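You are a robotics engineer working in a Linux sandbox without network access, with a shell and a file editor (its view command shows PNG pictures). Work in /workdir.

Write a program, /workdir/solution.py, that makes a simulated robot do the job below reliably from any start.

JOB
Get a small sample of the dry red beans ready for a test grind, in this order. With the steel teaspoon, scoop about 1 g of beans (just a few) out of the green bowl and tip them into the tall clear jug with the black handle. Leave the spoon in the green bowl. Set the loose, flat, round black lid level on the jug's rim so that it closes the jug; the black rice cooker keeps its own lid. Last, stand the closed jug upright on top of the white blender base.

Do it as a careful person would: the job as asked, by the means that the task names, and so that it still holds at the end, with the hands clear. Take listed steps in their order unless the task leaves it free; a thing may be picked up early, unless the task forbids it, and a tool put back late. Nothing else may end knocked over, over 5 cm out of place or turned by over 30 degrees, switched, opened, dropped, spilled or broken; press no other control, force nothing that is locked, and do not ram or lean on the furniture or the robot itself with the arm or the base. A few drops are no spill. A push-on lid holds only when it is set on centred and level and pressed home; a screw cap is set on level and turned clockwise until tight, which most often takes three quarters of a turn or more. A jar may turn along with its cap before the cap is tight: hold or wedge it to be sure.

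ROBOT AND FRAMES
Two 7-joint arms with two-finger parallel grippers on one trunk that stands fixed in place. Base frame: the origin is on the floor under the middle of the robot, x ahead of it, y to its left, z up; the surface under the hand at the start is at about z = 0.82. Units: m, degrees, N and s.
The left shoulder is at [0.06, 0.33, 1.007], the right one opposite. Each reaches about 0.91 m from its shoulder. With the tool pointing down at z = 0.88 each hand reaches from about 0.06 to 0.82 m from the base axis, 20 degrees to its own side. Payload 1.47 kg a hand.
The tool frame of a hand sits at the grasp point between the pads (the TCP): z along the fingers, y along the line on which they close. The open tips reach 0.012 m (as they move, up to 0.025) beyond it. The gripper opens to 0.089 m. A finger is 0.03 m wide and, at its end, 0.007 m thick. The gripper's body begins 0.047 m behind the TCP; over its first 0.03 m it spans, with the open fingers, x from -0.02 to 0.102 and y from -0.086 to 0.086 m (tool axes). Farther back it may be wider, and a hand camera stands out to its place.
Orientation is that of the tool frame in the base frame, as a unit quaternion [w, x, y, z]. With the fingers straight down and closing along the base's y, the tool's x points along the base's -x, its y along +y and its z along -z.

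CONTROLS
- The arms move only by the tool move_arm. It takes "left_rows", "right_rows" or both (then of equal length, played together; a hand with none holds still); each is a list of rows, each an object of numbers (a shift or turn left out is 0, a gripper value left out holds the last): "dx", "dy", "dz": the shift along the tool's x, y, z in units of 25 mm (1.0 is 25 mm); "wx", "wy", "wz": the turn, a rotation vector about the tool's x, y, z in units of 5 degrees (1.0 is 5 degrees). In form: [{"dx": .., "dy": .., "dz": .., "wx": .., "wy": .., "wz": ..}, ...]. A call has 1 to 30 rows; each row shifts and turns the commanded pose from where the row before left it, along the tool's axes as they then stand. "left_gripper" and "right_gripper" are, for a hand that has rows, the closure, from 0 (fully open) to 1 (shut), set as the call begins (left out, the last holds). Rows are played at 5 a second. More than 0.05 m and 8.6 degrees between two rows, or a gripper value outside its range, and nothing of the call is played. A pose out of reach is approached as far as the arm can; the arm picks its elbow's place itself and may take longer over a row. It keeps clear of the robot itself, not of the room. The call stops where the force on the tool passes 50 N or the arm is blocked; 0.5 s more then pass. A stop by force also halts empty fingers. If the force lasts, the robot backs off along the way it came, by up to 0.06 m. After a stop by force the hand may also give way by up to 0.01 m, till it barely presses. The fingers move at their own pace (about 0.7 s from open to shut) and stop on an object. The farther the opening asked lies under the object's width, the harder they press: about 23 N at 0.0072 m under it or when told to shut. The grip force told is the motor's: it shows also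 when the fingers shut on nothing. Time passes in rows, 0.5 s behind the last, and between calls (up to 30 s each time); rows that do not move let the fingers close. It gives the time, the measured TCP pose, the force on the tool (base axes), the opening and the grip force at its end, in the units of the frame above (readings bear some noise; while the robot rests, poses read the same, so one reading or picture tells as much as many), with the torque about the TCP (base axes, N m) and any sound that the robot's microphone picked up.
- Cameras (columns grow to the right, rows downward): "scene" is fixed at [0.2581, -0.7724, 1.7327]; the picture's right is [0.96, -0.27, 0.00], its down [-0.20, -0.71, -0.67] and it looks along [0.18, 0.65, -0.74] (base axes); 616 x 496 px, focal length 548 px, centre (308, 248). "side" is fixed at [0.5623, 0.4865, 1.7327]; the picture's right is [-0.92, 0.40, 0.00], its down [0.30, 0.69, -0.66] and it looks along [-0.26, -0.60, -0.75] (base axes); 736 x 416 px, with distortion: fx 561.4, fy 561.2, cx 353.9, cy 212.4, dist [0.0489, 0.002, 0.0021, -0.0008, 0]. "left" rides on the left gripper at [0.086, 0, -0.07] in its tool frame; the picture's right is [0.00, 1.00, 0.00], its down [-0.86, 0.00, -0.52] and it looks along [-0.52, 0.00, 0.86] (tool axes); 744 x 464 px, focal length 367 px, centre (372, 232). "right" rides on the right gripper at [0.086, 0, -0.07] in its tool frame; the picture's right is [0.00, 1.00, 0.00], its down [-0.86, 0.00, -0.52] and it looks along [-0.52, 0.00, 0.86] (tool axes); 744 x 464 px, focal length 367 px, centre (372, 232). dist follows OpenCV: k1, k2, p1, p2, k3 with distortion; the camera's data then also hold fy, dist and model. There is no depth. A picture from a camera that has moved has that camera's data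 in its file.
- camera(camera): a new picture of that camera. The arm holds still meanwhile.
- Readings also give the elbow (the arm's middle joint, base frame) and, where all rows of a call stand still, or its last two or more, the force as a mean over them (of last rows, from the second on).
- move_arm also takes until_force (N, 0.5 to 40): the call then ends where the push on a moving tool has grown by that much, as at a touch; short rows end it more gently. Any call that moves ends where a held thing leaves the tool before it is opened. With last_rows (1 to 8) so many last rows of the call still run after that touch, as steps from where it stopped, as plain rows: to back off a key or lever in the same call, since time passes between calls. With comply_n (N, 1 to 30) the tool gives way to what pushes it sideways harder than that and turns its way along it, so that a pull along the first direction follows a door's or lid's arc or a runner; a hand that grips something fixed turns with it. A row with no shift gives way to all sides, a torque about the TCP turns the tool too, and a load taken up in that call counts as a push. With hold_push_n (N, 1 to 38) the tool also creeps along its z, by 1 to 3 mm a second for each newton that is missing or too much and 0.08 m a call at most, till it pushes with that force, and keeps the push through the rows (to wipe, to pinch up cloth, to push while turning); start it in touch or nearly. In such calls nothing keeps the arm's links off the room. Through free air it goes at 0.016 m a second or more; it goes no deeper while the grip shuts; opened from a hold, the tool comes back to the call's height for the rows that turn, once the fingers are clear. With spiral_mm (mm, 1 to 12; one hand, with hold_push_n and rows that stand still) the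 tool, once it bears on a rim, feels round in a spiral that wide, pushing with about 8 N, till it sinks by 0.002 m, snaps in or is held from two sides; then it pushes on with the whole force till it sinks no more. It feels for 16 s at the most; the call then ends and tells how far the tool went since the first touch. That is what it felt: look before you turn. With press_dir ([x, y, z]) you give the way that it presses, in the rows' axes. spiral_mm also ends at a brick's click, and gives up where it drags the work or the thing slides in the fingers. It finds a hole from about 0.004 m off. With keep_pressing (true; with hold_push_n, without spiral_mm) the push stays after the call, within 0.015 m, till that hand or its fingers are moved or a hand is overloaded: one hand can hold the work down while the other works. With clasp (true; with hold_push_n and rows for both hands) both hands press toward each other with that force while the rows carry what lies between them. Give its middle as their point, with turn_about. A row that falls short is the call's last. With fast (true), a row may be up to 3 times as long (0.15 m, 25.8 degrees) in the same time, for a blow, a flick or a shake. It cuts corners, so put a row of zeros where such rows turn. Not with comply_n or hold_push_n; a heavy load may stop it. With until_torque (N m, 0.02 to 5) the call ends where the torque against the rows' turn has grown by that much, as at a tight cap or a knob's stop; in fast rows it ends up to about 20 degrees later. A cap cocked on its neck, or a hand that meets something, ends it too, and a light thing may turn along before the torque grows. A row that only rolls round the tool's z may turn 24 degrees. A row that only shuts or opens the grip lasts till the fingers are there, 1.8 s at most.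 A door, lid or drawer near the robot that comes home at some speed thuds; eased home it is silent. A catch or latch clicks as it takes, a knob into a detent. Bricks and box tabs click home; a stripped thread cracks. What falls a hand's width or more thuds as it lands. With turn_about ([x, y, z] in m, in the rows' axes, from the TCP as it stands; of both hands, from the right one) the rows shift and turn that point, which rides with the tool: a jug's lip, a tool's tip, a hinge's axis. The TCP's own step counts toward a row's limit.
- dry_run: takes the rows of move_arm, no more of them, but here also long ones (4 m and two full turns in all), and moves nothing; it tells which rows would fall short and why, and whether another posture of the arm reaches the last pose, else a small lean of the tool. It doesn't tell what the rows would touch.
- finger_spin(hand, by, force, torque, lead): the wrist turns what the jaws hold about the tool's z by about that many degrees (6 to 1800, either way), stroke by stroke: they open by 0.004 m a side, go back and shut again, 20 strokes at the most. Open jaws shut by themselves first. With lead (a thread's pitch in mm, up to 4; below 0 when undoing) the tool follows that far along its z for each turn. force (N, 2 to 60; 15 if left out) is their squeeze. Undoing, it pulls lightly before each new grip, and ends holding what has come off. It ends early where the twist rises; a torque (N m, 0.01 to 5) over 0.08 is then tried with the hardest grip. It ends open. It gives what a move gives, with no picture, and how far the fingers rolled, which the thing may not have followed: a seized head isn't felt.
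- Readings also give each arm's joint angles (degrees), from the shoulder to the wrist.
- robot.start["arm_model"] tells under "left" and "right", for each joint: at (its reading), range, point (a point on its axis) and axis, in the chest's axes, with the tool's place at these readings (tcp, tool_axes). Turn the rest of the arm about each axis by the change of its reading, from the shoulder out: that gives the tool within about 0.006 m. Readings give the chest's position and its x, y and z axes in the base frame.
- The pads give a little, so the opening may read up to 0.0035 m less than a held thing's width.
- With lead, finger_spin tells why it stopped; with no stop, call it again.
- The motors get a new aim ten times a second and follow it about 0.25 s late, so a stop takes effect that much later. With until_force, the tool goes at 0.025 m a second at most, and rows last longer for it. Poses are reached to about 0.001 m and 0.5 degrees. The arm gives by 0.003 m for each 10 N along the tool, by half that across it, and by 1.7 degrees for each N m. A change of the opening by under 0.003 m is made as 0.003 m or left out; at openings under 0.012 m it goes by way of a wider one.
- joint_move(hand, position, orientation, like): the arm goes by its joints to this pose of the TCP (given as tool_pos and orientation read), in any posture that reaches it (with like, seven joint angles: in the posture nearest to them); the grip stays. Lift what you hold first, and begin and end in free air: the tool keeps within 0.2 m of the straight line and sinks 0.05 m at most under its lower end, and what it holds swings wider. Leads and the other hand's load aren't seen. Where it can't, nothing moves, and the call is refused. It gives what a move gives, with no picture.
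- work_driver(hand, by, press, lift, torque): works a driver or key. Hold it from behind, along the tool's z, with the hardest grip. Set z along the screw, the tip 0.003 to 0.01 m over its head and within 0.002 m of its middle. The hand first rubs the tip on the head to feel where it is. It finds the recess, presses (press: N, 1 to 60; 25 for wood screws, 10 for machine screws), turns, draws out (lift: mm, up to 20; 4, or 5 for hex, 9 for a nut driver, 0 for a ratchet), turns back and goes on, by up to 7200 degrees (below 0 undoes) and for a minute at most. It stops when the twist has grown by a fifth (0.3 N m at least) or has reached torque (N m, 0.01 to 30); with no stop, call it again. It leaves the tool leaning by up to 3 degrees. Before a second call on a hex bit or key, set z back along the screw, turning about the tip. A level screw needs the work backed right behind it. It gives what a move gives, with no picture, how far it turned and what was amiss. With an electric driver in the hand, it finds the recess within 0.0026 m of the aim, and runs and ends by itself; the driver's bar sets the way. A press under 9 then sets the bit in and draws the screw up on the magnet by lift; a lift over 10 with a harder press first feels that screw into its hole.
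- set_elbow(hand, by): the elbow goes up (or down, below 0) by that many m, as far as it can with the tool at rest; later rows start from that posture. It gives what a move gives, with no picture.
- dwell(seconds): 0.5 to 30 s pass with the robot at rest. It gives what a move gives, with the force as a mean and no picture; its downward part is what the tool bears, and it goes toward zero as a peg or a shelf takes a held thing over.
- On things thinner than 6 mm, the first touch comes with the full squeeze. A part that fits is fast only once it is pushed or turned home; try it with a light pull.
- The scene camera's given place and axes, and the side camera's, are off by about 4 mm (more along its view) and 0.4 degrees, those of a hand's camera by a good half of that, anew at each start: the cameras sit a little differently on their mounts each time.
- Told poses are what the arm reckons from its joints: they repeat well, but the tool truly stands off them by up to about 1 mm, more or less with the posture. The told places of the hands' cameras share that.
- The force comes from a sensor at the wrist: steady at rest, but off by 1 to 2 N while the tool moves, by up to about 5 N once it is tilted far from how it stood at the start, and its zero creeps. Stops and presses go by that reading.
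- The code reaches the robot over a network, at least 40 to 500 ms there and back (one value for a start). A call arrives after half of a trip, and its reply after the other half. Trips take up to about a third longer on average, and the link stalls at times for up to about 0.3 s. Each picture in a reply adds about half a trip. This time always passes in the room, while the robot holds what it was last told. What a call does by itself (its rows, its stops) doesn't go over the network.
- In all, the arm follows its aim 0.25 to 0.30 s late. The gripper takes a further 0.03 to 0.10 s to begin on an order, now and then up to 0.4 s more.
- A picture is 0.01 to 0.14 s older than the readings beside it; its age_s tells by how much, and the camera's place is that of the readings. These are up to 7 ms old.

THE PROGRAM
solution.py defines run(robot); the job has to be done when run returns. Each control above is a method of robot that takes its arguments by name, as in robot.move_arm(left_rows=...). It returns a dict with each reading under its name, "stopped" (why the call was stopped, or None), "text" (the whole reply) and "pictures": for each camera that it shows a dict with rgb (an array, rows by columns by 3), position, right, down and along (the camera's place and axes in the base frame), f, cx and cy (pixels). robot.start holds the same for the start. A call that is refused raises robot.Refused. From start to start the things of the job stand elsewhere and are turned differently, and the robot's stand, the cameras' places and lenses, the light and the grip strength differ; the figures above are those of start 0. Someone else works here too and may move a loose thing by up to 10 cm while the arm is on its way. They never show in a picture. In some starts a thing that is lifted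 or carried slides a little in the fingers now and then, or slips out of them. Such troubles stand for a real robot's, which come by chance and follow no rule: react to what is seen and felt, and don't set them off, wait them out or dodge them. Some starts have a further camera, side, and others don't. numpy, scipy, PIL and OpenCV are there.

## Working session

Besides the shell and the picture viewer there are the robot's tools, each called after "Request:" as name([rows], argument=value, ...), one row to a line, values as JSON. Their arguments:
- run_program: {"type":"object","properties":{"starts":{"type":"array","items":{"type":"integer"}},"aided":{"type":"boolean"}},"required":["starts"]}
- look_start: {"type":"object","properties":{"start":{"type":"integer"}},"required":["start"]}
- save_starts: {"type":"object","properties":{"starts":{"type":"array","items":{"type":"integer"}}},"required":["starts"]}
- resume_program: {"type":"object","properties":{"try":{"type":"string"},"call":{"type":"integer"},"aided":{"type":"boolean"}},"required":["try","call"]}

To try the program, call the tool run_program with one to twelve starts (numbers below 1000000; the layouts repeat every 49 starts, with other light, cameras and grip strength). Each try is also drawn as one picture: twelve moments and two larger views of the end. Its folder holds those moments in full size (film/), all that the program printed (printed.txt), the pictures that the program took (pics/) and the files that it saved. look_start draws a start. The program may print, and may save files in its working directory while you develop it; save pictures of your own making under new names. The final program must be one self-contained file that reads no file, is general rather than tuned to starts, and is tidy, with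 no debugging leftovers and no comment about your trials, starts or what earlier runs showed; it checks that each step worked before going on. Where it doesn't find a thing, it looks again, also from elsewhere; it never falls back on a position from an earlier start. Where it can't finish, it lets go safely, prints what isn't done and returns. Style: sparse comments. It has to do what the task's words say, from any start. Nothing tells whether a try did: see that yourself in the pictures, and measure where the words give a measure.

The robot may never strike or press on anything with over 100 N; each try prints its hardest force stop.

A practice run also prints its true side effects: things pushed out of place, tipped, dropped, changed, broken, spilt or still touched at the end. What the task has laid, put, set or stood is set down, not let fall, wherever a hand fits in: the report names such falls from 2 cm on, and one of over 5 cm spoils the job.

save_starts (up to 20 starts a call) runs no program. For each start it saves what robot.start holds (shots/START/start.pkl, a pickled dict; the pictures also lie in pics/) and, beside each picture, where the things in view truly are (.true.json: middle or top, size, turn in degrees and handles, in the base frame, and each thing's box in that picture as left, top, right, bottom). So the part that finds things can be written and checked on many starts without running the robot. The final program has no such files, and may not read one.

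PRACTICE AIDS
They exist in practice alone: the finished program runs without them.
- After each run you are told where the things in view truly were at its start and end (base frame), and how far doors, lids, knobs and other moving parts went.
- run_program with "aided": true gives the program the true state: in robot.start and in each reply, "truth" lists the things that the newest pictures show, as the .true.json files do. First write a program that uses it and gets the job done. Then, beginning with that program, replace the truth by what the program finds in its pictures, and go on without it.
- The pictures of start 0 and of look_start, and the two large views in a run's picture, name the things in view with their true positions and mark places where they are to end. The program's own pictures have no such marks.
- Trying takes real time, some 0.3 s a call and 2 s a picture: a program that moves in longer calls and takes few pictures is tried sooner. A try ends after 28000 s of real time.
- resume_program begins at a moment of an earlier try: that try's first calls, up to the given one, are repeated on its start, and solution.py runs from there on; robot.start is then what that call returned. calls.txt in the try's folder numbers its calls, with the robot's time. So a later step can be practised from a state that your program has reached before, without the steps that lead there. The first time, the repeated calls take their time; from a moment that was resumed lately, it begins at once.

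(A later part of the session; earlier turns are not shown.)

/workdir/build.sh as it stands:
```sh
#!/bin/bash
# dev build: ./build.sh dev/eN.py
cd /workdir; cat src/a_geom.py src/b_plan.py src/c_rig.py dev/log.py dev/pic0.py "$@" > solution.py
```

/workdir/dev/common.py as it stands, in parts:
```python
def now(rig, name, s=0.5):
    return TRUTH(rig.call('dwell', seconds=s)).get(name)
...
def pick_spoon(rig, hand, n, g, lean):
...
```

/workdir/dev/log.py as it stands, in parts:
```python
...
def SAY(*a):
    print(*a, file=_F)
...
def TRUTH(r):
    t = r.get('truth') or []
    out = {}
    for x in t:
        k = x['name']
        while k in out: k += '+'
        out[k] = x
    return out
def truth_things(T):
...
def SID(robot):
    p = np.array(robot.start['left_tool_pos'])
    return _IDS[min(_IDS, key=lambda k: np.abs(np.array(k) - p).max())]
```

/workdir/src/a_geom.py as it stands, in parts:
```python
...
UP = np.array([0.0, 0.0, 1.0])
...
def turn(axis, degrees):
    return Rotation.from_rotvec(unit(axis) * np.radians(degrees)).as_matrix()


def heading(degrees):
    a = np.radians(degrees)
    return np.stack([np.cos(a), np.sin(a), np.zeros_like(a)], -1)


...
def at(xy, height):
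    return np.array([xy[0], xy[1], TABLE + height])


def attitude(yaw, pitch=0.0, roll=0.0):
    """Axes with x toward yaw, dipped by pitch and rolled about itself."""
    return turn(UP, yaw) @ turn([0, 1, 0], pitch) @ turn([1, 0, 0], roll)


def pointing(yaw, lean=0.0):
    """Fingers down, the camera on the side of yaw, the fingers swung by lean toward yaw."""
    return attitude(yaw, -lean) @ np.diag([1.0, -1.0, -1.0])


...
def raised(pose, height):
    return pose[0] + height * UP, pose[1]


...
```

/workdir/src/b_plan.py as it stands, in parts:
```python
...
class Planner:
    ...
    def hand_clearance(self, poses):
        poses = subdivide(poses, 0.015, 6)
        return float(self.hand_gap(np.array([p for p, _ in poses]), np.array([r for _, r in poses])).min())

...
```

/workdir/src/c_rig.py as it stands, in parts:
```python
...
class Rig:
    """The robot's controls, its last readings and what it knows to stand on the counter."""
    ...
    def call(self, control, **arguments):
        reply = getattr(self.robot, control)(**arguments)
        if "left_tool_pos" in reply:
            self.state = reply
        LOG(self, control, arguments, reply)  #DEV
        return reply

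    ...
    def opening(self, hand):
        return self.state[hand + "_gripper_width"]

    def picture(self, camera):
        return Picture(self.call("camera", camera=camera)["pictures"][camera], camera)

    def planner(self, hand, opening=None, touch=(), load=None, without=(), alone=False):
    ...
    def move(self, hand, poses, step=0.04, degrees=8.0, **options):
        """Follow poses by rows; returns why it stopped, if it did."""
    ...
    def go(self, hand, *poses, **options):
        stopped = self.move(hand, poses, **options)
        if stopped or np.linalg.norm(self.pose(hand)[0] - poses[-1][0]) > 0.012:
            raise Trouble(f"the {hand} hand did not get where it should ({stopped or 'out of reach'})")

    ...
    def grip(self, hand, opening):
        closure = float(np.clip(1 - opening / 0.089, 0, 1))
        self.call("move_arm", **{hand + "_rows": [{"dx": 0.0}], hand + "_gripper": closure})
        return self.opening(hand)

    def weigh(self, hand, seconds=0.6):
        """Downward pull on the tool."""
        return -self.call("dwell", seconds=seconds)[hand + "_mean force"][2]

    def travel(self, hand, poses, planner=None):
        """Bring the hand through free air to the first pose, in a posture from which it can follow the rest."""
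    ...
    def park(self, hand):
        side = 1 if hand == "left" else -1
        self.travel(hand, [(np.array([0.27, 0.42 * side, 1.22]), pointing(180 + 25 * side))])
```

View /workdir/tmp/m.png

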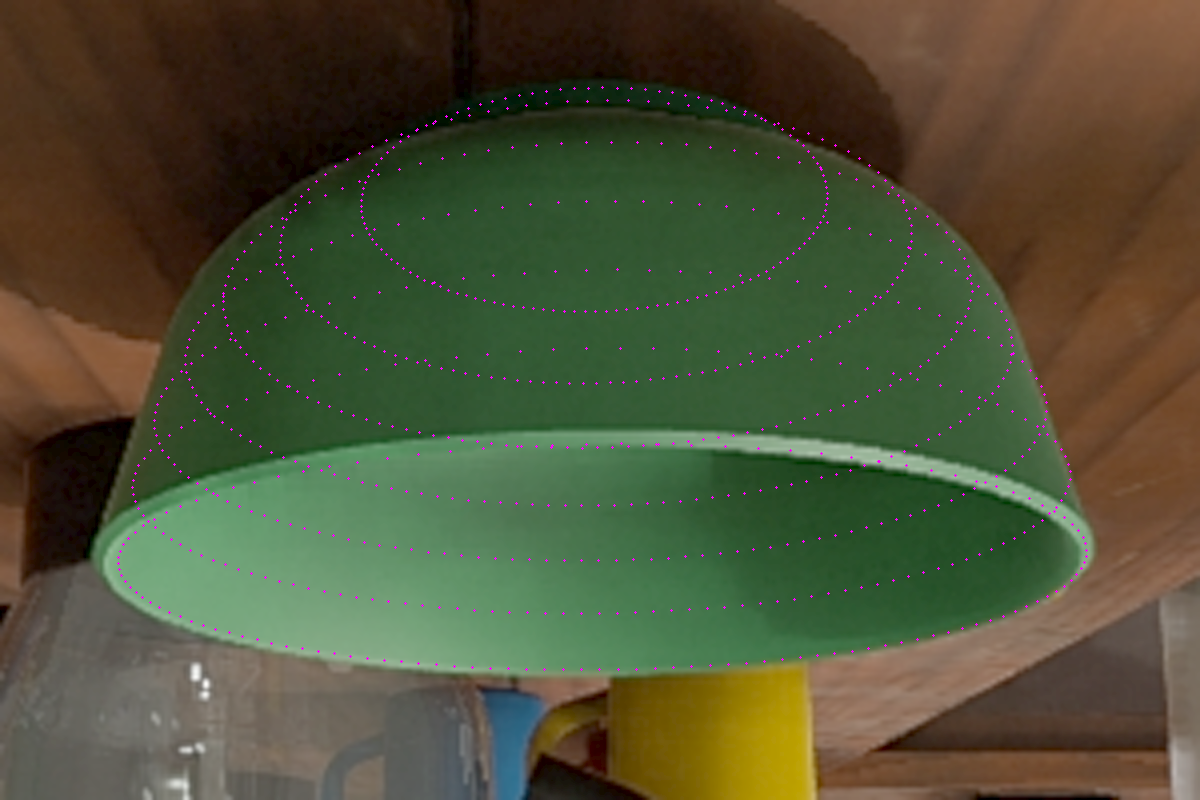

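```bash
cd /workdir
cat > dev/e7.py <<'EOF'
def weigh_beans(rig, T):
    bowl = np.array(T['plastic bowl']['centre'][:2])
    rig.park('left'); rig.grip('right', 0.03)
    R = pointing(180); p = at(bowl, 0.058) + 0.066 * heading(-90)
    rig.travel('right', [(p + 0.2 * UP, R), (p, R)]); rig.picture('right')
    R = turn([1, 0, 0], 13) @ R
    def grab():
        b = np.array(now(rig, 'plastic bowl')['centre'][:2]); p = at(b, 0.065) + 0.0685 * heading(-90)
        rig.go('right', (p, R), step=0.02); return p
    rig.go('right', (p + 0.1 * UP, R)); grab()
    def series():
        out = []
        for k in range(6):
            p = grab(); a = rig.weigh('right', 1); rig.grip('right', 0); rig.go('right', (p + 0.012 * UP, R), step=0.006)
            b = rig.weigh('right', 1); rig.go('right', (p + 0.0005 * UP, R), step=0.006); rig.grip('right', 0.02); c = rig.weigh('right', 1)
            out.append(round(b - (a + c) / 2, 3))
        print(out, np.mean(out)); return p
    p = series(); rig.grip('right', 0)
    rig.go('right', (p + 0.2 * UP, R), step=0.01)
    S = np.array([0.46, -0.74, 1.1]); Q = pointing(140)
    rig.go('right', (S, Q), step=0.02, degrees=4)
    rig.go('right', (S, pointing(140, -55)), (S, pointing(140, -100)), degrees=5)
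    rig.go('right', (S + [0.02, 0.0, 0.03], pointing(140, -125)), (S + [-0.02, 0.06, 0.05], pointing(140, -150)), degrees=1.5)
    rig.weigh('right', 2); rig.picture('right')
    rig.go('right', (S, pointing(140, -100)), (S, pointing(140, -55)), (S, Q))
    rig.go('right', (p + 0.2 * UP, R), (p + 0.001 * UP, R)); rig.grip('right', 0.02)
    series(); rig.go('right', (p + 0.1 * UP, R)); rig.picture('right')
    rig.go('right', (p + 0.2 * UP, R), (np.array([0.5, -0.72, 1.05]), Q))
    for x, y in ((0.44, -0.66), (0.46, -0.78)):
        rig.go('right', (np.array([x, y, 1.0]), pointing(140, 10)), (np.array([x, y, 0.86]), pointing(140, 20))); rig.picture('right')
        rig.go('right', (np.array([x, y, 1.0]), pointing(140, 10)))
WALL = np.array([(0, .004), (.033, .004), (.043, .010), (.053, .02), (.059, .03), (.062, .04)])
def run(robot):
    rig = Rig(robot); n = SID(robot)
    T = TRUTH(robot.start); rig.things = truth_things(T)
    if n == 49: return weigh_beans(rig, T)
    lean, gap, yaw = {8: (20, 0.003, -20), 9: (20, 0.002, -20), 15: (10, 0.003, -20), 24: (25, 0.005, -20)}[n]
    rig.park('right'); hand = 'left'
    w, rel = pick_spoon(rig, hand, n, 0.05, lean)
    tip = rel[0] + rel[1] @ [0.069, 0, 0.0065]
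    def held(point, yaw, pitch):
        R = attitude(yaw, pitch) @ rel[1].T
        return point - R @ tip, R
    def way(b, x0):
        out = []
        for x, z in [(x0 - 0.008, 0.08), (x0 - 0.008, 0.022), (x0, 0.004 + gap), (0.031, 0.004 + gap), (0.043 - gap * .6, 0.010 + gap * .8), (0.053 - gap * .8, 0.02 + gap * .6), (0.059 - gap, 0.031), (0.055, 0.05), (0.045, 0.085)]:
            pitch = np.degrees(np.arctan2(0.061 - z, x + 0.066) + np.arcsin(0.014 / np.hypot(0.061 - z, x + 0.066)))
            out.append([at(b, z) + x * heading(yaw), max(pitch, 0)])
        out[0][1] = out[1][1] = out[2][1]
        return [held(p, yaw, a) for p, a in out]
    b = T['plastic bowl']['centre']
    poses = way(b, 0)
    pl = rig.planner(hand, touch=('bowl',))
    print(w, 'clear', round(pl.hand_clearance(poses), 3))
    rig.travel(hand, [raised(poses[0], 0.13)] + poses, pl); rig.picture(hand)
    for x0 in (0.0, 0.0, 0.015, 0.015, -0.012, 0.028):
        b = now(rig, 'plastic bowl')['centre']; poses = way(b, x0)
        rig.go(hand, *poses[:2], step=0.02)
        rig.go(hand, *poses[2:], step=0.005, degrees=2.5)
        t = TRUTH(rig.call('dwell', seconds=0.5)); rig.picture(hand); SAY(x0, t['teaspoon']['tilt'], t['plastic bowl']['centre'], rig.opening(hand))
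        rig.go(hand, held(at(b, 0.08), yaw, 20), held(at(b, 0.035) - 0.012 * heading(yaw), yaw, 70), step=0.015, degrees=6)
    rig.picture(hand)
    print(t['teaspoon']['tilt'], t['plastic bowl']['centre'])
EOF
./build.sh dev/common.py dev/e7.py
```

```text
(no output)
```

Request:
run_program(starts=[49,8,9,15,24], aided=true)

```text
start 49: the program crashed; ended at 96 s after 67 calls; force stops 0; side effects: bowl beans tipped; bowl beans was pushed out of place; bowl beans is still touched; something was spilt; picture: runs/012_start49/film.png
truly, at the start (base frame, m): teaspoon middle [0.279, 0.057, 0.827], turned 121.0 degrees; plastic bowl middle [0.39, -0.114, 0.85], turned 180.0 degrees; blender jug middle [0.445, 0.026, 0.923], turned -180.0 degrees; blender lid middle [0.416, -0.317, 0.839], turned -121.0 degrees; blender middle [0.685, -0.29, 0.895], turned -23.0 degrees
truly, at the end (base frame, m): teaspoon middle [0.279, 0.057, 0.827], turned 121.0 degrees; plastic bowl middle [0.543, -0.737, 1.152], turned -40.0 degrees; blender jug middle [0.445, 0.026, 0.923], turned -180.0 degrees; blender lid middle [0.416, -0.317, 0.839], turned -121.0 degrees; blender middle [0.685, -0.29, 0.895], turned -23.0 degrees; tap spout middle [0.717, -0.83, 1.13], turned to 0.0 degrees (shut 0.0, open 60.0); duster middle [0.55, -0.751, 1.459], its own corners [[0.534, -0.628, 1.355], [0.534, -0.862, 1.371], [0.571, -0.865, 1.355], [0.569, -0.633, 1.372]], 13% lying open; plastic mug middle [0.347, 0.502, 0.868], turned 20.0 degrees; plastic mug middle [0.447, 0.372, 0.868], turned 20.0 degrees; plastic mug middle [0.347, 0.242, 0.868], turned 20.0 degrees; dish cloth middle [0.552, -1.076, 1.426], its own corners [[0.493, -1.066, 1.341], [0.536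, -1.126, 1.309], [0.593, -1.06, 1.299], [0.502, -1.049, 1.342]], 15% lying open; plug middle [0.792, -0.61, 0.873], turned -90.0 degrees
truly, parts that move: blender drive turns from 0 (shut) to 180 (open) degrees: -0 at the start, -0 to -0 on the way, -0 at the end; blender speed dial turns from 0 (shut) to 120 (open) degrees: 0 at the start, 0 to 0 on the way, 0 at the end; tap spout turns from 0 (shut) to 60 (open) degrees: 0 at the start, 0 to 0 on the way, 0 at the end
[1.195, 1.145, 1.19, 1.135, 1.03, 1.12] 1.1358333333333335
Traceback (most recent call last):
  File "solution.py", line 515, in run
    if n == 49: return weigh_beans(rig, T)
                       ~~~~~~~~~~~^^^^^^^^
  File "solution.py", line 502, in weigh_beans
    rig.go('right', (S + [0.02, 0.0, 0.03], pointing(140, -125)), (S + [-0.02, 0.06, 0.05], pointing(140, -150)), degrees=1.5)
    ~~~~~~^^^^^^^^^^^^^^^^^^^^^^^^^^^^^^^^^^^^^^^^^^^^^^^^^^^^^^^^^^^^^^^^^^^^^^^^^^^^^^^^^^^^^^^^^^^^^^^^^^^^^^^^^^^^^^^^^^^^
  File "solution.py", line 362, in go
    raise Trouble(f"the {hand} hand did not get where it should ({stopped or 'out of reach'})")
<run_path>.Trouble: the right hand did not get where it should (out of reach)

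start 8: the program crashed; ended at 25 s after 15 calls; force stops 0; side effects: none; picture: runs/012_start8/film.png
truly, at the start (base frame, m): teaspoon middle [0.243, 0.148, 0.827], turned 84.0 degrees; plastic bowl middle [0.39, -0.145, 0.85], turned 180.0 degrees; blender jug middle [0.445, -0.005, 0.923], turned 180.0 degrees; blender lid middle [0.412, -0.332, 0.839], turned 122.0 degrees; blender middle [0.69, -0.095, 0.895], turned -92.0 degrees; plastic mug middle [0.348, 0.211, 0.868], turned 20.0 degrees; blender speed dial middle [0.597, -0.092, 0.905], turned to 0.0 degrees (shut 0.0, open 120.0)
truly, at the end (base frame, m): teaspoon middle [0.245, 0.146, 0.827], turned 85.0 degrees; plastic bowl middle [0.39, -0.145, 0.85], turned 180.0 degrees; blender jug middle [0.445, -0.005, 0.923], turned 180.0 degrees; blender lid middle [0.412, -0.332, 0.839], turned 122.0 degrees; blender middle [0.69, -0.095, 0.895], turned -92.0 degrees; plastic mug middle [0.348, 0.211, 0.868], turned 20.0 degrees; plastic mug middle [0.448, 0.341, 0.868], turned 20.0 degrees; rice cooker heat dial middle [0.533, 0.215, 0.872], turned to 210.0 degrees (shut 210.0, open 0.0); plastic mug middle [0.348, 0.471, 0.868], turned 20.0 degrees; blender speed dial middle [0.597, -0.092, 0.905], turned to 0.0 degrees (shut 0.0, open 120.0); rice cooker middle [0.663, 0.215, 0.915], turned -90.0 degrees
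truly, parts that move: blender speed dial turns from 0 (shut) to 120 (open) degrees: 0 at the start, 0 to 0 on the way, 0 at the end; rice cooker heat dial turns from 210 (shut) to 0 (open) degrees: 210 at the start, 210 to 210 on the way, 210 at the end
Traceback (most recent call last):
  File "solution.py", line 518, in run
    w, rel = pick_spoon(rig, hand, n, 0.05, lean)
             ~~~~~~~~~~^^^^^^^^^^^^^^^^^^^^^^^^^^
  File "solution.py", line 478, in pick_spoon
    rig.go(hand, raised(rig.pose(hand), 0.03), step=0.01); rig.go(hand, raised(rig.pose(hand), 0.22))
    ~~~~~~^^^^^^^^^^^^^^^^^^^^^^^^^^^^^^^^^^^^^^^^^^^^^^^
  File "solution.py", line 362, in go
    raise Trouble(f"the {hand} hand did not get where it should ({stopped or 'out of reach'})")
<run_path>.Trouble: the left hand did not get where it should (stopped in row 3 (left hand): the held thing left the tool; the commanded pose is now the measured one)

start 9: the program ran to its end; ended at 112 s after 55 calls; force stops 0; side effects: teaspoon is still touched; picture: runs/012_start9/film.png
truly, at the start (base frame, m): teaspoon middle [0.238, 0.212, 0.827], turned 72.0 degrees; plastic bowl middle [0.433, -0.06, 0.85], turned 180.0 degrees; blender jug middle [0.488, 0.08, 0.923], turned 180.0 degrees; blender lid middle [0.447, -0.262, 0.839], turned -132.0 degrees; blender middle [0.736, -0.135, 0.895], turned 62.0 degrees; plastic mug middle [0.391, 0.296, 0.868], turned 20.0 degrees; rice cooker lid middle [0.706, 0.3, 1.035], turned -90.0 degrees; rice cooker heat dial middle [0.576, 0.3, 0.872], turned to 210.0 degrees (shut 210.0, open 0.0)
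truly, at the end (base frame, m): teaspoon middle [0.407, -0.051, 0.923], turned -20.0 degrees; plastic bowl middle [0.444, -0.064, 0.85], turned -180.0 degrees; blender jug middle [0.488, 0.08, 0.923], turned 180.0 degrees; blender lid middle [0.447, -0.262, 0.839], turned -132.0 degrees; blender middle [0.736, -0.135, 0.895], turned 62.0 degrees; blender drive middle [0.736, -0.135, 0.966], turned to -0.0 degrees (shut 0.0, open 180.0); plastic mug middle [0.391, 0.296, 0.868], turned 20.0 degrees; rice cooker heat dial middle [0.576, 0.3, 0.872], turned to 210.0 degrees (shut 210.0, open 0.0); blender speed dial middle [0.818, -0.179, 0.905], turned to 0.0 degrees (shut 0.0, open 120.0)
truly, parts that move: rice cooker heat dial turns from 210 (shut) to 0 (open) degrees: 210 at the start, 210 to 210 on the way, 210 at the end; blender drive turns from 0 (shut) to 180 (open) degrees: -0 at the start, -0 to -0 on the way, -0 at the end; blender speed dial turns from 0 (shut) to 120 (open) degrees: 0 at the start, 0 to 0 on the way, 0 at the end
0.008 clear 0.037
3 [0.444, -0.064, 0.85]

start 15: the program crashed; ended at 17 s after 9 calls; force stops 0; side effects: none; picture: runs/012_start15/film.png
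truly, at the start (base frame, m): teaspoon middle [0.244, 0.277, 0.827], turned 83.0 degrees; plastic bowl middle [0.39, -0.077, 0.85], turned 180.0 degrees; blender jug middle [0.445, 0.063, 0.923], turned 180.0 degrees; blender lid middle [0.437, -0.386, 0.839], turned -141.0 degrees; blender middle [0.67, -0.104, 0.895], turned 164.0 degrees
truly, at the end (base frame, m): teaspoon middle [0.244, 0.277, 0.827], turned 83.0 degrees; plastic bowl middle [0.39, -0.077, 0.85], turned 180.0 degrees; blender jug middle [0.445, 0.063, 0.923], turned 180.0 degrees; blender lid middle [0.437, -0.386, 0.839], turned -141.0 degrees; blender middle [0.67, -0.104, 0.895], turned 164.0 degrees; plastic mug middle [0.348, 0.279, 0.868], turned 20.0 degrees; plastic mug middle [0.448, 0.409, 0.868], turned 20.0 degrees; rice cooker heat dial middle [0.533, 0.283, 0.872], turned to 210.0 degrees (shut 210.0, open 0.0); plastic mug middle [0.348, 0.539, 0.868], turned 20.0 degrees; rice cooker middle [0.663, 0.283, 0.915], turned -90.0 degrees; rice cooker lid middle [0.663, 0.283, 1.035], turned -90.0 degrees
truly, parts that move: rice cooker heat dial turns from 210 (shut) to 0 (open) degrees: 210 at the start, 210 to 210 on the way, 210 at the end
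Traceback (most recent call last):
  File "solution.py", line 518, in run
    w, rel = pick_spoon(rig, hand, n, 0.05, lean)
             ~~~~~~~~~~^^^^^^^^^^^^^^^^^^^^^^^^^^
  File "solution.py", line 471, in pick_spoon
    if c < 0: raise Trouble(f'blocked {c}')
              ^^^^^^^^^^^^^^^^^^^^^^^^^^^^^
<run_path>.Trouble: blocked -0.0007306554913520807

start 24: the program ran to its end; ended at 114 s after 55 calls; force stops 0; side effects: teaspoon is still touched; picture: runs/012_start24/film.png
truly, at the start (base frame, m): teaspoon middle [0.282, 0.161, 0.827], turned 74.0 degrees; plastic bowl middle [0.44, -0.05, 0.85], turned 180.0 degrees; blender jug middle [0.495, 0.09, 0.923], turned 180.0 degrees; blender lid middle [0.515, -0.239, 0.839], turned 164.0 degrees; blender middle [0.769, -0.121, 0.895], turned -36.0 degrees
truly, at the end (base frame, m): teaspoon middle [0.422, -0.049, 0.916], turned -38.0 degrees; plastic bowl middle [0.455, -0.061, 0.85], turned 177.0 degrees; blender jug middle [0.495, 0.09, 0.923], turned 180.0 degrees; blender lid middle [0.515, -0.239, 0.839], turned 164.0 degrees; blender middle [0.769, -0.121, 0.895], turned -36.0 degrees; blender speed dial middle [0.714, -0.196, 0.905], turned to 0.0 degrees (shut 0.0, open 120.0); blender drive middle [0.769, -0.121, 0.966], turned to -0.0 degrees (shut 0.0, open 180.0); plastic mug middle [0.398, 0.306, 0.868], turned 20.0 degrees; rice cooker heat dial middle [0.583, 0.31, 0.872], turned to 210.0 degrees (shut 210.0, open 0.0)
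truly, parts that move: rice cooker heat dial turns from 210 (shut) to 0 (open) degrees: 210 at the start, 210 to 210 on the way, 210 at the end; blender drive turns from 0 (shut) to 180 (open) degrees: -0 at the start, -0 to -0 on the way, -0 at the end; blender speed dial turns from 0 (shut) to 120 (open) degrees: 0 at the start, 0 to 0 on the way, 0 at the end
0.0079 clear 0.039
87 [0.455, -0.061, 0.85]
```

```bash
cd /workdir && cut -c1-200 runs/012_start8/log.txt | tail -7; grep -v '^  \[' runs/012_start9/log.txt runs/012_start24/log.txt; python - <<'EOF'
import cv2,glob,numpy as np
rows=[]
for s in (9,24):
    f=sorted(glob.glob(f'/workdir/runs/012_start{s}/pics/*left.png'))[2:]
    rows.append(np.hstack([cv2.imread(x)[:330,272:472] for x in f]))
cv2.imwrite('/workdir/tmp/m.png',np.vstack(rows))
EOF
```

```text
  [9] 17.8 dwell l n=0 {'seconds': 0.5} p=[0.2393, 0.1201, 0.8989] z=[0.04, 0.34, -0.94] w=0.0197/0.0 F=[0.22, 0.13, 0.08] T=[-0.03, 0.02, 0.01] q=[59, -20, 0, 148, -13, 69, 149]  
  [10] 19.2 move_ l n=3  p=[0.2399, 0.1194, 0.8544] z=[0.04, 0.34, -0.94] w=0.0197/0.1 F=[0.1, 0.3, 0.3] T=[-0.06, 0.02, 0.01] q=[58, -15, 1, 151, -14, 60, 151]  
  [11] 20.8 move_ l n=8 {'until_force': 3} p=[0.24, 0.1191, 0.8489] z=[0.04, 0.34, -0.94] w=0.0197/0.0 F=[-0.3, 0.3, 0.6] T=[-0.04, -0.01, 0.0] q=[58, -14, 1, 151, -14, 59, 151]  stopped in row 5 (lef
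  [12] 22.1 move_ l n=1 {'left_gripper': 1.0} p=[0.24, 0.1191, 0.8489] z=[0.04, 0.34, -0.94] w=0.0082/27.5 F=[-0.04, 0.21, 0.3] T=[-0.03, 0.01, 0.01] q=[58, -14, 1, 151, -14, 59, 151]  
  [13] camera left
  [14] 23.6 dwell l n=0 {'seconds': 0.5} p=[0.24, 0.1191, 0.8489] z=[0.04, 0.34, -0.94] w=0.0082/27.9 F=[-0.03, 0.21, 0.19] T=[-0.03, 0.02, 0.01] q=[58, -14, 1, 151, -14, 59, 151]  
  [15] 24.9 move_ l n=3  p=[0.2402, 0.1193, 0.8792] z=[0.04, 0.34, -0.94] w=0.0/22.9 F=[0.1, 0.2, 0.3] T=[-0.05, 0.02, 0.0] q=[58, -18, 1, 149, -13, 65, 150]  stopped in row 3 (left hand): the held th
runs/012_start9/log.txt:0.0 3 [0.436, -0.061, 0.85] 0.008
runs/012_start9/log.txt:0.0 3 [0.442, -0.064, 0.85] 0.008
runs/012_start9/log.txt:0.015 4 [0.444, -0.064, 0.85] 0.008
runs/012_start9/log.txt:0.015 3 [0.444, -0.064, 0.85] 0.008
runs/012_start9/log.txt:-0.012 3 [0.444, -0.064, 0.85] 0.008
runs/012_start9/log.txt:0.028 3 [0.444, -0.064, 0.85] 0.008
runs/012_start24/log.txt:0.0 87 [0.44, -0.05, 0.85] 0.0029
runs/012_start24/log.txt:0.0 87 [0.442, -0.051, 0.85] 0.0029
runs/012_start24/log.txt:0.015 87 [0.445, -0.054, 0.85] 0.0029
runs/012_start24/log.txt:0.015 87 [0.449, -0.056, 0.85] 0.0029
runs/012_start24/log.txt:-0.012 88 [0.453, -0.058, 0.85] 0.0029
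runs/012_start24/log.txt:0.028 87 [0.455, -0.061, 0.85] 0.0029
```

View /workdir/tmp/m.png

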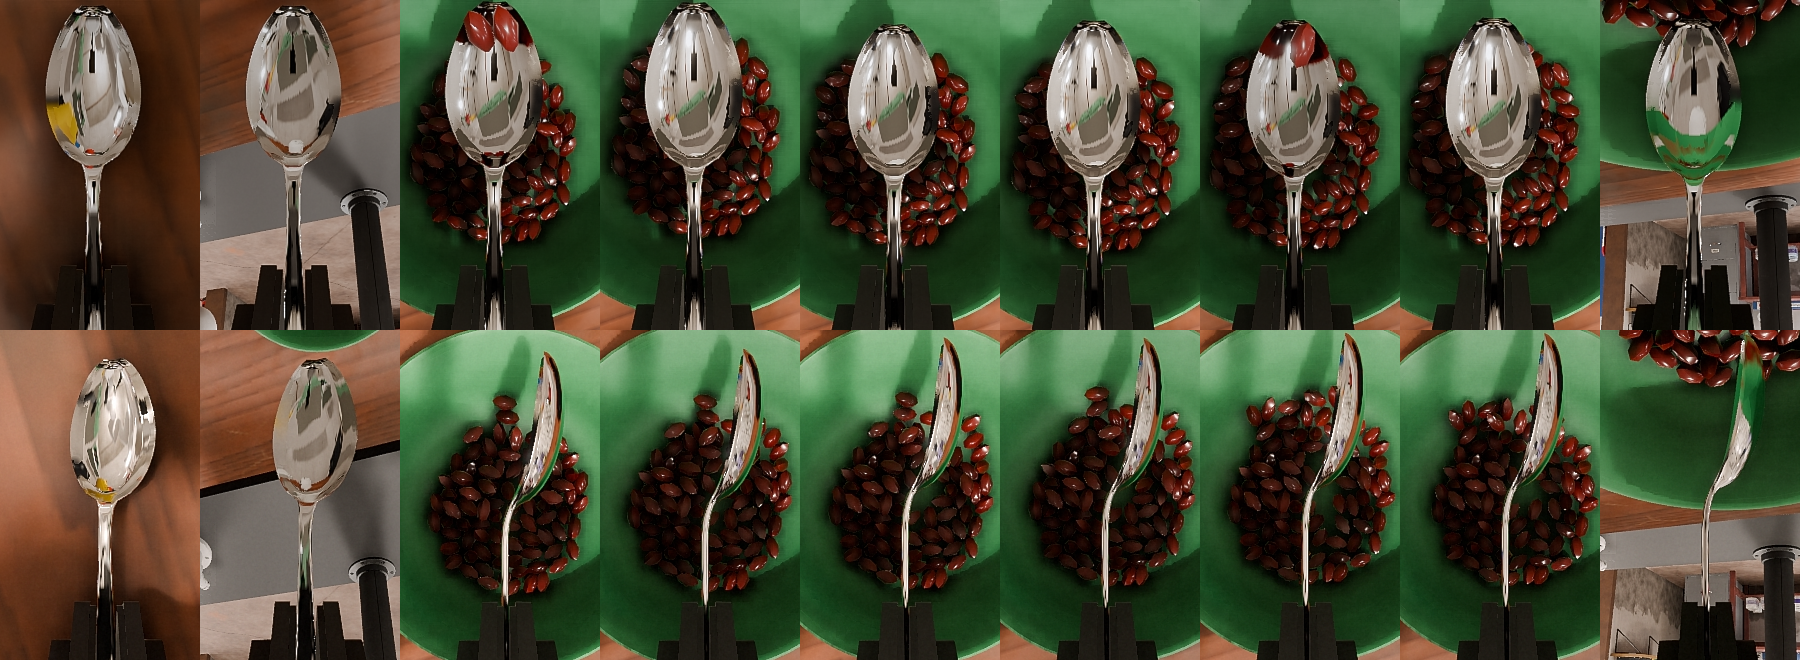

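```bash
cd /workdir && cat > dev/e8.py <<'EOF'
def weigh_beans(rig, T):
    bowl = np.array(T['plastic bowl']['centre'][:2])
    rig.park('left'); rig.grip('right', 0.03)
    R = pointing(180); p = at(bowl, 0.058) + 0.066 * heading(-90)
    rig.travel('right', [(p + 0.2 * UP, R), (p, R)]); rig.picture('right')
    rig.go('right', (p + 0.08 * UP, R))
    p = at(now(rig, 'plastic bowl')['centre'], 0.06) + 0.066 * heading(-90)
    rig.go('right', (p, R), step=0.02); rig.grip('right', 0)
    rig.go('right', (p + 0.2 * UP, R), step=0.01)
    S = np.array([0.45, -0.75, 1.12]); Q = pointing(140)
    rig.go('right', (S, Q), step=0.02, degrees=4)
    a = [rig.weigh('right', 1) for _ in range(3)]
    rig.move('right', [(S, pointing(140, -90)), (S + [0.0, 0.03, 0.01], pointing(140, -115)), (S + [0.0, 0.07, 0.01], pointing(140, -142))], degrees=6)
    rig.weigh('right', 1.5)
    rig.go('right', (S, pointing(140, -70)), (S, Q), degrees=8.4)
    print(a, [rig.weigh('right', 1) for _ in range(3)])
    rig.go('right', (p + 0.2 * UP, R), (p + 0.002 * UP, R)); rig.grip('right', 0.03)
    rig.go('right', (p + 0.1 * UP, R)); rig.grip('right', 0.089); rig.go('right', (at(bowl, 0.14), R)); rig.picture('right')
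    rig.go('right', (p + 0.2 * UP, R), (np.array([0.45, -0.72, 1.05]), Q))
    for x, y in ((0.42, -0.66), (0.44, -0.76)):
        rig.move('right', [(np.array([x, y, 1.0]), pointing(140, 10)), (np.array([x, y, 0.88]), pointing(140, 20))]); rig.picture('right')
def run(robot):
    rig = Rig(robot); n = SID(robot)
    T = TRUTH(robot.start); rig.things = truth_things(T)
    if abs(T['plastic bowl']['centre'][1] + 0.114) < 0.001: return weigh_beans(rig, T)
    lean, g, mode = {8: (20, 0.072, 0), 9: (30, 0.072, 1), 24: (25, 0.078, 2), 28: (15, 0.072, 3)}[n]
    yaw = -20
    rig.park('right'); hand = 'left'
    w, rel = pick_spoon(rig, hand, n, g, lean)
    tip = rel[0] + rel[1] @ [0.069, 0, 0.0075]
    def held(point, yaw, pitch, roll=0):
        R = attitude(yaw, pitch, roll) @ rel[1].T
        return point - R @ tip, R
    def least(x, z): return max(0, np.degrees(np.arctan2(0.061 - z, x + 0.066) + np.arcsin(0.009 / np.hypot(0.061 - z, x + 0.066))))
    def way(b, mode, yaw):
        if mode == 0: pts = [(-0.03, 0.08), (-0.03, 0.02), (-0.022, 0.0065), (0.0, 0.0065), (0.02, 0.0065), (0.033, 0.0065), (0.042, 0.012), (0.051, 0.021), (0.057, 0.032), (0.055, 0.05), (0.045, 0.085)]
        if mode == 1: pts = [(-0.012, 0.08), (-0.012, 0.02), (0.0, 0.0065), (0.02, 0.0065), (0.033, 0.0075), (0.04, 0.015), (0.044, 0.024), (0.046, 0.035), (0.046, 0.05), (0.045, 0.085)]
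        if mode == 2: pts = [(-0.012, 0.08), (-0.012, 0.02), (0.0, 0.0065), (0.015, 0.0065), (0.025, 0.009), (0.03, 0.016), (0.033, 0.026), (0.036, 0.04), (0.04, 0.06), (0.045, 0.085)]
        if mode == 3: pts = [(-0.012, 0.08), (-0.012, 0.02), (0.0, 0.005), (0.02, 0.005), (0.035, 0.006), (0.045, 0.011), (0.055, 0.021), (0.061, 0.032), (0.064, 0.05), (0.055, 0.085)]
        out = [[at(b, z) + x * heading(yaw), least(x, z)] for x, z in pts]
        out[0][1] = out[1][1] = max(out[2][1], least(*pts[1]))
        return [held(p, yaw, a) for p, a in out]
    b = T['plastic bowl']['centre']
    poses = way(b, mode, yaw)
    pl = rig.planner(hand, touch=('bowl',))
    print(w, 'clear', round(pl.hand_clearance(poses), 3))
    rig.travel(hand, [raised(poses[0], 0.13)] + poses, pl); rig.picture(hand)
    for k in range(5):
        b = now(rig, 'plastic bowl')['centre']; poses = way(b, mode, yaw)
        rig.go(hand, *poses[:2], step=0.02)
        if k == 0:
            for q in poses[2:]: rig.go(hand, q, step=0.005, degrees=2.5); rig.picture(hand)
        else:
            rig.go(hand, *poses[2:], step=0.005 if k < 3 else 0.02, degrees=2.5 if k < 3 else 8); rig.picture(hand)
        t = TRUTH(rig.call('dwell', seconds=0.5)); SAY(k, t['teaspoon']['tilt'], t['plastic bowl']['centre'], rig.opening(hand))
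        rig.go(hand, held(at(b, 0.08), yaw, 20), held(at(b, 0.05) - 0.012 * heading(yaw), yaw, 70), step=0.015, degrees=6)
    print(t['teaspoon']['tilt'], t['plastic bowl']['centre'])
EOF
./build.sh dev/common.py dev/e8.py
```

```text
(no output)
```

Request:
run_program(starts=[49,98,8,9,24,28], aided=true)

```text
start 49: the program crashed; ended at 54 s after 26 calls; force stops 0; side effects: none; picture: runs/013_start49/film.png
truly, at the start (base frame, m): teaspoon middle [0.279, 0.057, 0.827], turned 121.0 degrees; plastic bowl middle [0.39, -0.114, 0.85], turned 180.0 degrees; blender jug middle [0.445, 0.026, 0.923], turned -180.0 degrees; blender lid middle [0.416, -0.317, 0.839], turned -121.0 degrees; blender middle [0.685, -0.29, 0.895], turned -23.0 degrees
truly, at the end (base frame, m): teaspoon middle [0.279, 0.057, 0.827], turned 121.0 degrees; plastic bowl middle [0.392, -0.112, 0.85], turned -179.0 degrees; blender jug middle [0.445, 0.026, 0.923], turned -180.0 degrees; blender lid middle [0.416, -0.317, 0.839], turned -121.0 degrees; blender middle [0.685, -0.29, 0.895], turned -23.0 degrees; blender speed dial middle [0.648, -0.375, 0.905], turned to 0.0 degrees (shut 0.0, open 120.0); plastic mug middle [0.347, 0.502, 0.868], turned 20.0 degrees; blender drive middle [0.685, -0.29, 0.966], turned to -0.0 degrees (shut 0.0, open 180.0); plastic mug middle [0.447, 0.372, 0.868], turned 20.0 degrees; plastic mug middle [0.347, 0.242, 0.868], turned 20.0 degrees; plug middle [0.792, -0.61, 0.873], turned -90.0 degrees
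truly, parts that move: blender drive turns from 0 (shut) to 180 (open) degrees: -0 at the start, -0 to -0 on the way, -0 at the end; blender speed dial turns from 0 (shut) to 120 (open) degrees: 0 at the start, 0 to 0 on the way, 0 at the end; rice cooker heat dial turns from 210 (shut) to 0 (open) degrees: 210 at the start, 210 to 210 on the way, 210 at the end
[1.02, 1.05, 1.06] [0.27, 0.28, 0.27]
Traceback (most recent call last):
  File "solution.py", line 504, in run
    if abs(T['plastic bowl']['centre'][1] + 0.114) < 0.001: return weigh_beans(rig, T)
                                                                   ~~~~~~~~~~~^^^^^^^^
  File "solution.py", line 498, in weigh_beans
    rig.go('right', (p + 0.2 * UP, R), (np.array([0.45, -0.72, 1.05]), Q))
    ~~~~~~^^^^^^^^^^^^^^^^^^^^^^^^^^^^^^^^^^^^^^^^^^^^^^^^^^^^^^^^^^^^^^^^
  File "solution.py", line 362, in go
    raise Trouble(f"the {hand} hand did not get where it should ({stopped or 'out of reach'})")
<run_path>.Trouble: the right hand did not get where it should (out of reach)

start 98: the program crashed; ended at 60 s after 26 calls; force stops 0; side effects: none; picture: runs/013_start98/film.png
truly, at the start (base frame, m): teaspoon middle [0.279, 0.057, 0.827], turned 121.0 degrees; plastic bowl middle [0.39, -0.114, 0.85], turned 180.0 degrees; blender jug middle [0.445, 0.026, 0.923], turned -180.0 degrees; blender lid middle [0.416, -0.317, 0.839], turned -121.0 degrees; blender middle [0.685, -0.29, 0.895], turned -23.0 degrees; plastic mug middle [0.347, 0.242, 0.868], turned 20.0 degrees
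truly, at the end (base frame, m): teaspoon middle [0.279, 0.057, 0.827], turned 121.0 degrees; plastic bowl middle [0.391, -0.118, 0.85], turned -180.0 degrees; blender jug middle [0.445, 0.026, 0.923], turned -180.0 degrees; blender lid middle [0.416, -0.317, 0.839], turned -121.0 degrees; blender middle [0.685, -0.29, 0.895], turned -23.0 degrees; blender speed dial middle [0.648, -0.375, 0.905], turned to 0.0 degrees (shut 0.0, open 120.0); plastic mug middle [0.347, 0.502, 0.868], turned 20.0 degrees; tap spout middle [0.717, -0.83, 1.13], turned to 0.0 degrees (shut 0.0, open 60.0); blender drive middle [0.685, -0.29, 0.966], turned to -0.0 degrees (shut 0.0, open 180.0); plastic mug middle [0.447, 0.372, 0.868], turned 20.0 degrees; plastic mug middle [0.347, 0.242, 0.868], turned 20.0 degrees; plug middle [0.792, -0.61, 0.873], turned -90.0 degrees
truly, parts that move: blender drive turns from 0 (shut) to 180 (open) degrees: -0 at the start, -0 to -0 on the way, -0 at the end; blender speed dial turns from 0 (shut) to 120 (open) degrees: 0 at the start, 0 to 0 on the way, 0 at the end; rice cooker heat dial turns from 210 (shut) to 0 (open) degrees: 210 at the start, 210 to 210 on the way, 210 at the end; tap spout turns from 0 (shut) to 60 (open) degrees: 0 at the start, 0 to 0 on the way, 0 at the end
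[1.18, 1.18, 1.17] [-2.42, -2.43, -2.42]
Traceback (most recent call last):
  File "solution.py", line 504, in run
    if abs(T['plastic bowl']['centre'][1] + 0.114) < 0.001: return weigh_beans(rig, T)
                                                                   ~~~~~~~~~~~^^^^^^^^
  File "solution.py", line 498, in weigh_beans
    rig.go('right', (p + 0.2 * UP, R), (np.array([0.45, -0.72, 1.05]), Q))
    ~~~~~~^^^^^^^^^^^^^^^^^^^^^^^^^^^^^^^^^^^^^^^^^^^^^^^^^^^^^^^^^^^^^^^^
  File "solution.py", line 362, in go
    raise Trouble(f"the {hand} hand did not get where it should ({stopped or 'out of reach'})")
<run_path>.Trouble: the right hand did not get where it should (out of reach)

start 8: the program crashed; ended at 26 s after 16 calls; force stops 0; side effects: teaspoon is still touched; picture: runs/013_start8/film.png
truly, at the start (base frame, m): teaspoon middle [0.243, 0.148, 0.827], turned 84.0 degrees; plastic bowl middle [0.39, -0.145, 0.85], turned 180.0 degrees; blender jug middle [0.445, -0.005, 0.923], turned 180.0 degrees; blender lid middle [0.412, -0.332, 0.839], turned 122.0 degrees; blender middle [0.69, -0.095, 0.895], turned -92.0 degrees; plastic mug middle [0.348, 0.211, 0.868], turned 20.0 degrees; blender speed dial middle [0.597, -0.092, 0.905], turned to 0.0 degrees (shut 0.0, open 120.0)
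truly, at the end (base frame, m): teaspoon middle [0.244, 0.148, 1.077], turned 84.0 degrees; plastic bowl middle [0.39, -0.145, 0.85], turned 180.0 degrees; blender jug middle [0.445, -0.005, 0.923], turned 180.0 degrees; blender lid middle [0.412, -0.332, 0.839], turned 122.0 degrees; blender middle [0.69, -0.095, 0.895], turned -92.0 degrees; plastic mug middle [0.348, 0.211, 0.868], turned 20.0 degrees; plastic mug middle [0.448, 0.341, 0.868], turned 20.0 degrees; rice cooker heat dial middle [0.533, 0.215, 0.872], turned to 210.0 degrees (shut 210.0, open 0.0); plastic mug middle [0.348, 0.471, 0.868], turned 20.0 degrees; rice cooker lid middle [0.663, 0.215, 1.035], turned -90.0 degrees
truly, parts that move: blender speed dial turns from 0 (shut) to 120 (open) degrees: 0 at the start, 0 to 0 on the way, 0 at the end; rice cooker heat dial turns from 210 (shut) to 0 (open) degrees: 210 at the start, 210 to 210 on the way, 210 at the end
0.0068 clear 0.01
Traceback (most recent call last):
  File "solution.py", line 526, in run
    rig.travel(hand, [raised(poses[0], 0.13)] + poses, pl); rig.picture(hand)
    ~~~~~~~~~~^^^^^^^^^^^^^^^^^^^^^^^^^^^^^^^^^^^^^^^^^^^^
  File "solution.py", line 384, in travel
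    raise Trouble(f"the {hand} arm finds no clear posture")
<run_path>.Trouble: the left arm finds no clear posture

start 9: the program ran to its end; ended at 99 s after 62 calls; force stops 0; side effects: teaspoon is still touched; picture: runs/013_start9/film.png
truly, at the start (base frame, m): teaspoon middle [0.238, 0.212, 0.827], turned 72.0 degrees; plastic bowl middle [0.433, -0.06, 0.85], turned 180.0 degrees; blender jug middle [0.488, 0.08, 0.923], turned 180.0 degrees; blender lid middle [0.447, -0.262, 0.839], turned -132.0 degrees; blender middle [0.736, -0.135, 0.895], turned 62.0 degrees; plastic mug middle [0.391, 0.296, 0.868], turned 20.0 degrees; rice cooker lid middle [0.706, 0.3, 1.035], turned -90.0 degrees; rice cooker heat dial middle [0.576, 0.3, 0.872], turned to 210.0 degrees (shut 210.0, open 0.0)
truly, at the end (base frame, m): teaspoon middle [0.396, -0.047, 0.941], turned -19.0 degrees; plastic bowl middle [0.433, -0.06, 0.85], turned 180.0 degrees; blender jug middle [0.488, 0.08, 0.923], turned 180.0 degrees; blender lid middle [0.447, -0.262, 0.839], turned -132.0 degrees; blender middle [0.736, -0.135, 0.895], turned 62.0 degrees; blender drive middle [0.736, -0.135, 0.966], turned to -0.0 degrees (shut 0.0, open 180.0); plastic mug middle [0.391, 0.296, 0.868], turned 20.0 degrees; rice cooker heat dial middle [0.576, 0.3, 0.872], turned to 210.0 degrees (shut 210.0, open 0.0); blender speed dial middle [0.818, -0.179, 0.905], turned to 0.0 degrees (shut 0.0, open 120.0)
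truly, parts that move: rice cooker heat dial turns from 210 (shut) to 0 (open) degrees: 210 at the start, 210 to 210 on the way, 210 at the end; blender drive turns from 0 (shut) to 180 (open) degrees: -0 at the start, -0 to -0 on the way, -0 at the end; blender speed dial turns from 0 (shut) to 120 (open) degrees: 0 at the start, 0 to 0 on the way, 0 at the end
0.0067 clear 0.025
4 [0.433, -0.06, 0.85]

start 24: the program ran to its end; ended at 102 s after 62 calls; force stops 0; side effects: teaspoon is still touched; picture: runs/013_start24/film.png
truly, at the start (base frame, m): teaspoon middle [0.282, 0.161, 0.827], turned 74.0 degrees; plastic bowl middle [0.44, -0.05, 0.85], turned 180.0 degrees; blender jug middle [0.495, 0.09, 0.923], turned 180.0 degrees; blender lid middle [0.515, -0.239, 0.839], turned 164.0 degrees; blender middle [0.769, -0.121, 0.895], turned -36.0 degrees
truly, at the end (base frame, m): teaspoon middle [0.407, -0.038, 0.934], turned -17.0 degrees; plastic bowl middle [0.44, -0.05, 0.85], turned 180.0 degrees; blender jug middle [0.495, 0.09, 0.923], turned 180.0 degrees; blender lid middle [0.515, -0.239, 0.839], turned 164.0 degrees; blender middle [0.769, -0.121, 0.895], turned -36.0 degrees; blender speed dial middle [0.714, -0.196, 0.905], turned to 0.0 degrees (shut 0.0, open 120.0); blender drive middle [0.769, -0.121, 0.966], turned to -0.0 degrees (shut 0.0, open 180.0); plastic mug middle [0.398, 0.306, 0.868], turned 20.0 degrees; rice cooker heat dial middle [0.583, 0.31, 0.872], turned to 210.0 degrees (shut 210.0, open 0.0)
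truly, parts that move: rice cooker heat dial turns from 210 (shut) to 0 (open) degrees: 210 at the start, 210 to 210 on the way, 210 at the end; blender drive turns from 0 (shut) to 180 (open) degrees: -0 at the start, -0 to -0 on the way, -0 at the end; blender speed dial turns from 0 (shut) to 120 (open) degrees: 0 at the start, 0 to 0 on the way, 0 at the end
0.0065 clear 0.022
20 [0.44, -0.05, 0.85]

start 28: the program crashed; ended at 29 s after 16 calls; force stops 0; side effects: teaspoon is still touched; picture: runs/013_start28/film.png
truly, at the start (base frame, m): teaspoon middle [0.268, 0.08, 0.827], turned 65.0 degrees; plastic bowl middle [0.44, -0.131, 0.85], turned 180.0 degrees; blender jug middle [0.495, 0.009, 0.923], turned 180.0 degrees; blender lid middle [0.5, -0.414, 0.839], turned 91.0 degrees; blender middle [0.741, -0.358, 0.895], turned 158.0 degrees
truly, at the end (base frame, m): teaspoon middle [0.267, 0.08, 1.077], turned 65.0 degrees; plastic bowl middle [0.44, -0.131, 0.85], turned 180.0 degrees; blender jug middle [0.495, 0.009, 0.923], turned 180.0 degrees; blender lid middle [0.5, -0.414, 0.839], turned 91.0 degrees; blender middle [0.741, -0.358, 0.895], turned 158.0 degrees; plastic mug middle [0.398, 0.225, 0.868], turned 20.0 degrees; rice cooker heat dial middle [0.583, 0.229, 0.872], turned to 210.0 degrees (shut 210.0, open 0.0); plastic mug middle [0.498, 0.355, 0.868], turned 20.0 degrees
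truly, parts that move: rice cooker heat dial turns from 210 (shut) to 0 (open) degrees: 210 at the start, 210 to 210 on the way, 210 at the end
0.0067 clear 0.017
Traceback (most recent call last):
  File "solution.py", line 526, in run
    rig.travel(hand, [raised(poses[0], 0.13)] + poses, pl); rig.picture(hand)
    ~~~~~~~~~~^^^^^^^^^^^^^^^^^^^^^^^^^^^^^^^^^^^^^^^^^^^^
  File "solution.py", line 384, in travel
    raise Trouble(f"the {hand} arm finds no clear posture")
<run_path>.Trouble: the left arm finds no clear posture
```

```bash
cd /workdir && grep -v '^  \[' runs/013_start9/log.txt runs/013_start24/log.txt; python - <<'EOF'
import cv2,glob,numpy as np
rows=[]
for s in (9,24):
    f=sorted(glob.glob(f'/workdir/runs/013_start{s}/pics/*left.png'))[2:]
    ims=[cv2.imread(x)[40:330,262:482] for x in f]
    ims+= [ims[0]*0]*(14-len(ims))
    rows+= [np.hstack(ims[:7]),np.hstack(ims[7:14])]
cv2.imwrite('/workdir/tmp/m.png',np.vstack(rows))
EOF
```

```text
runs/013_start9/log.txt:0 4 [0.433, -0.06, 0.85] 0.0064
runs/013_start9/log.txt:1 4 [0.433, -0.06, 0.85] 0.0064
runs/013_start9/log.txt:2 4 [0.433, -0.06, 0.85] 0.0064
runs/013_start9/log.txt:3 4 [0.433, -0.06, 0.85] 0.0064
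runs/013_start9/log.txt:4 4 [0.433, -0.06, 0.85] 0.0064
runs/013_start24/log.txt:0 15 [0.44, -0.05, 0.85] 0.0065
runs/013_start24/log.txt:1 16 [0.44, -0.05, 0.85] 0.0065
runs/013_start24/log.txt:2 17 [0.44, -0.05, 0.85] 0.0065
runs/013_start24/log.txt:3 18 [0.44, -0.05, 0.85] 0.0065
runs/013_start24/log.txt:4 20 [0.44, -0.05, 0.85] 0.0065
```

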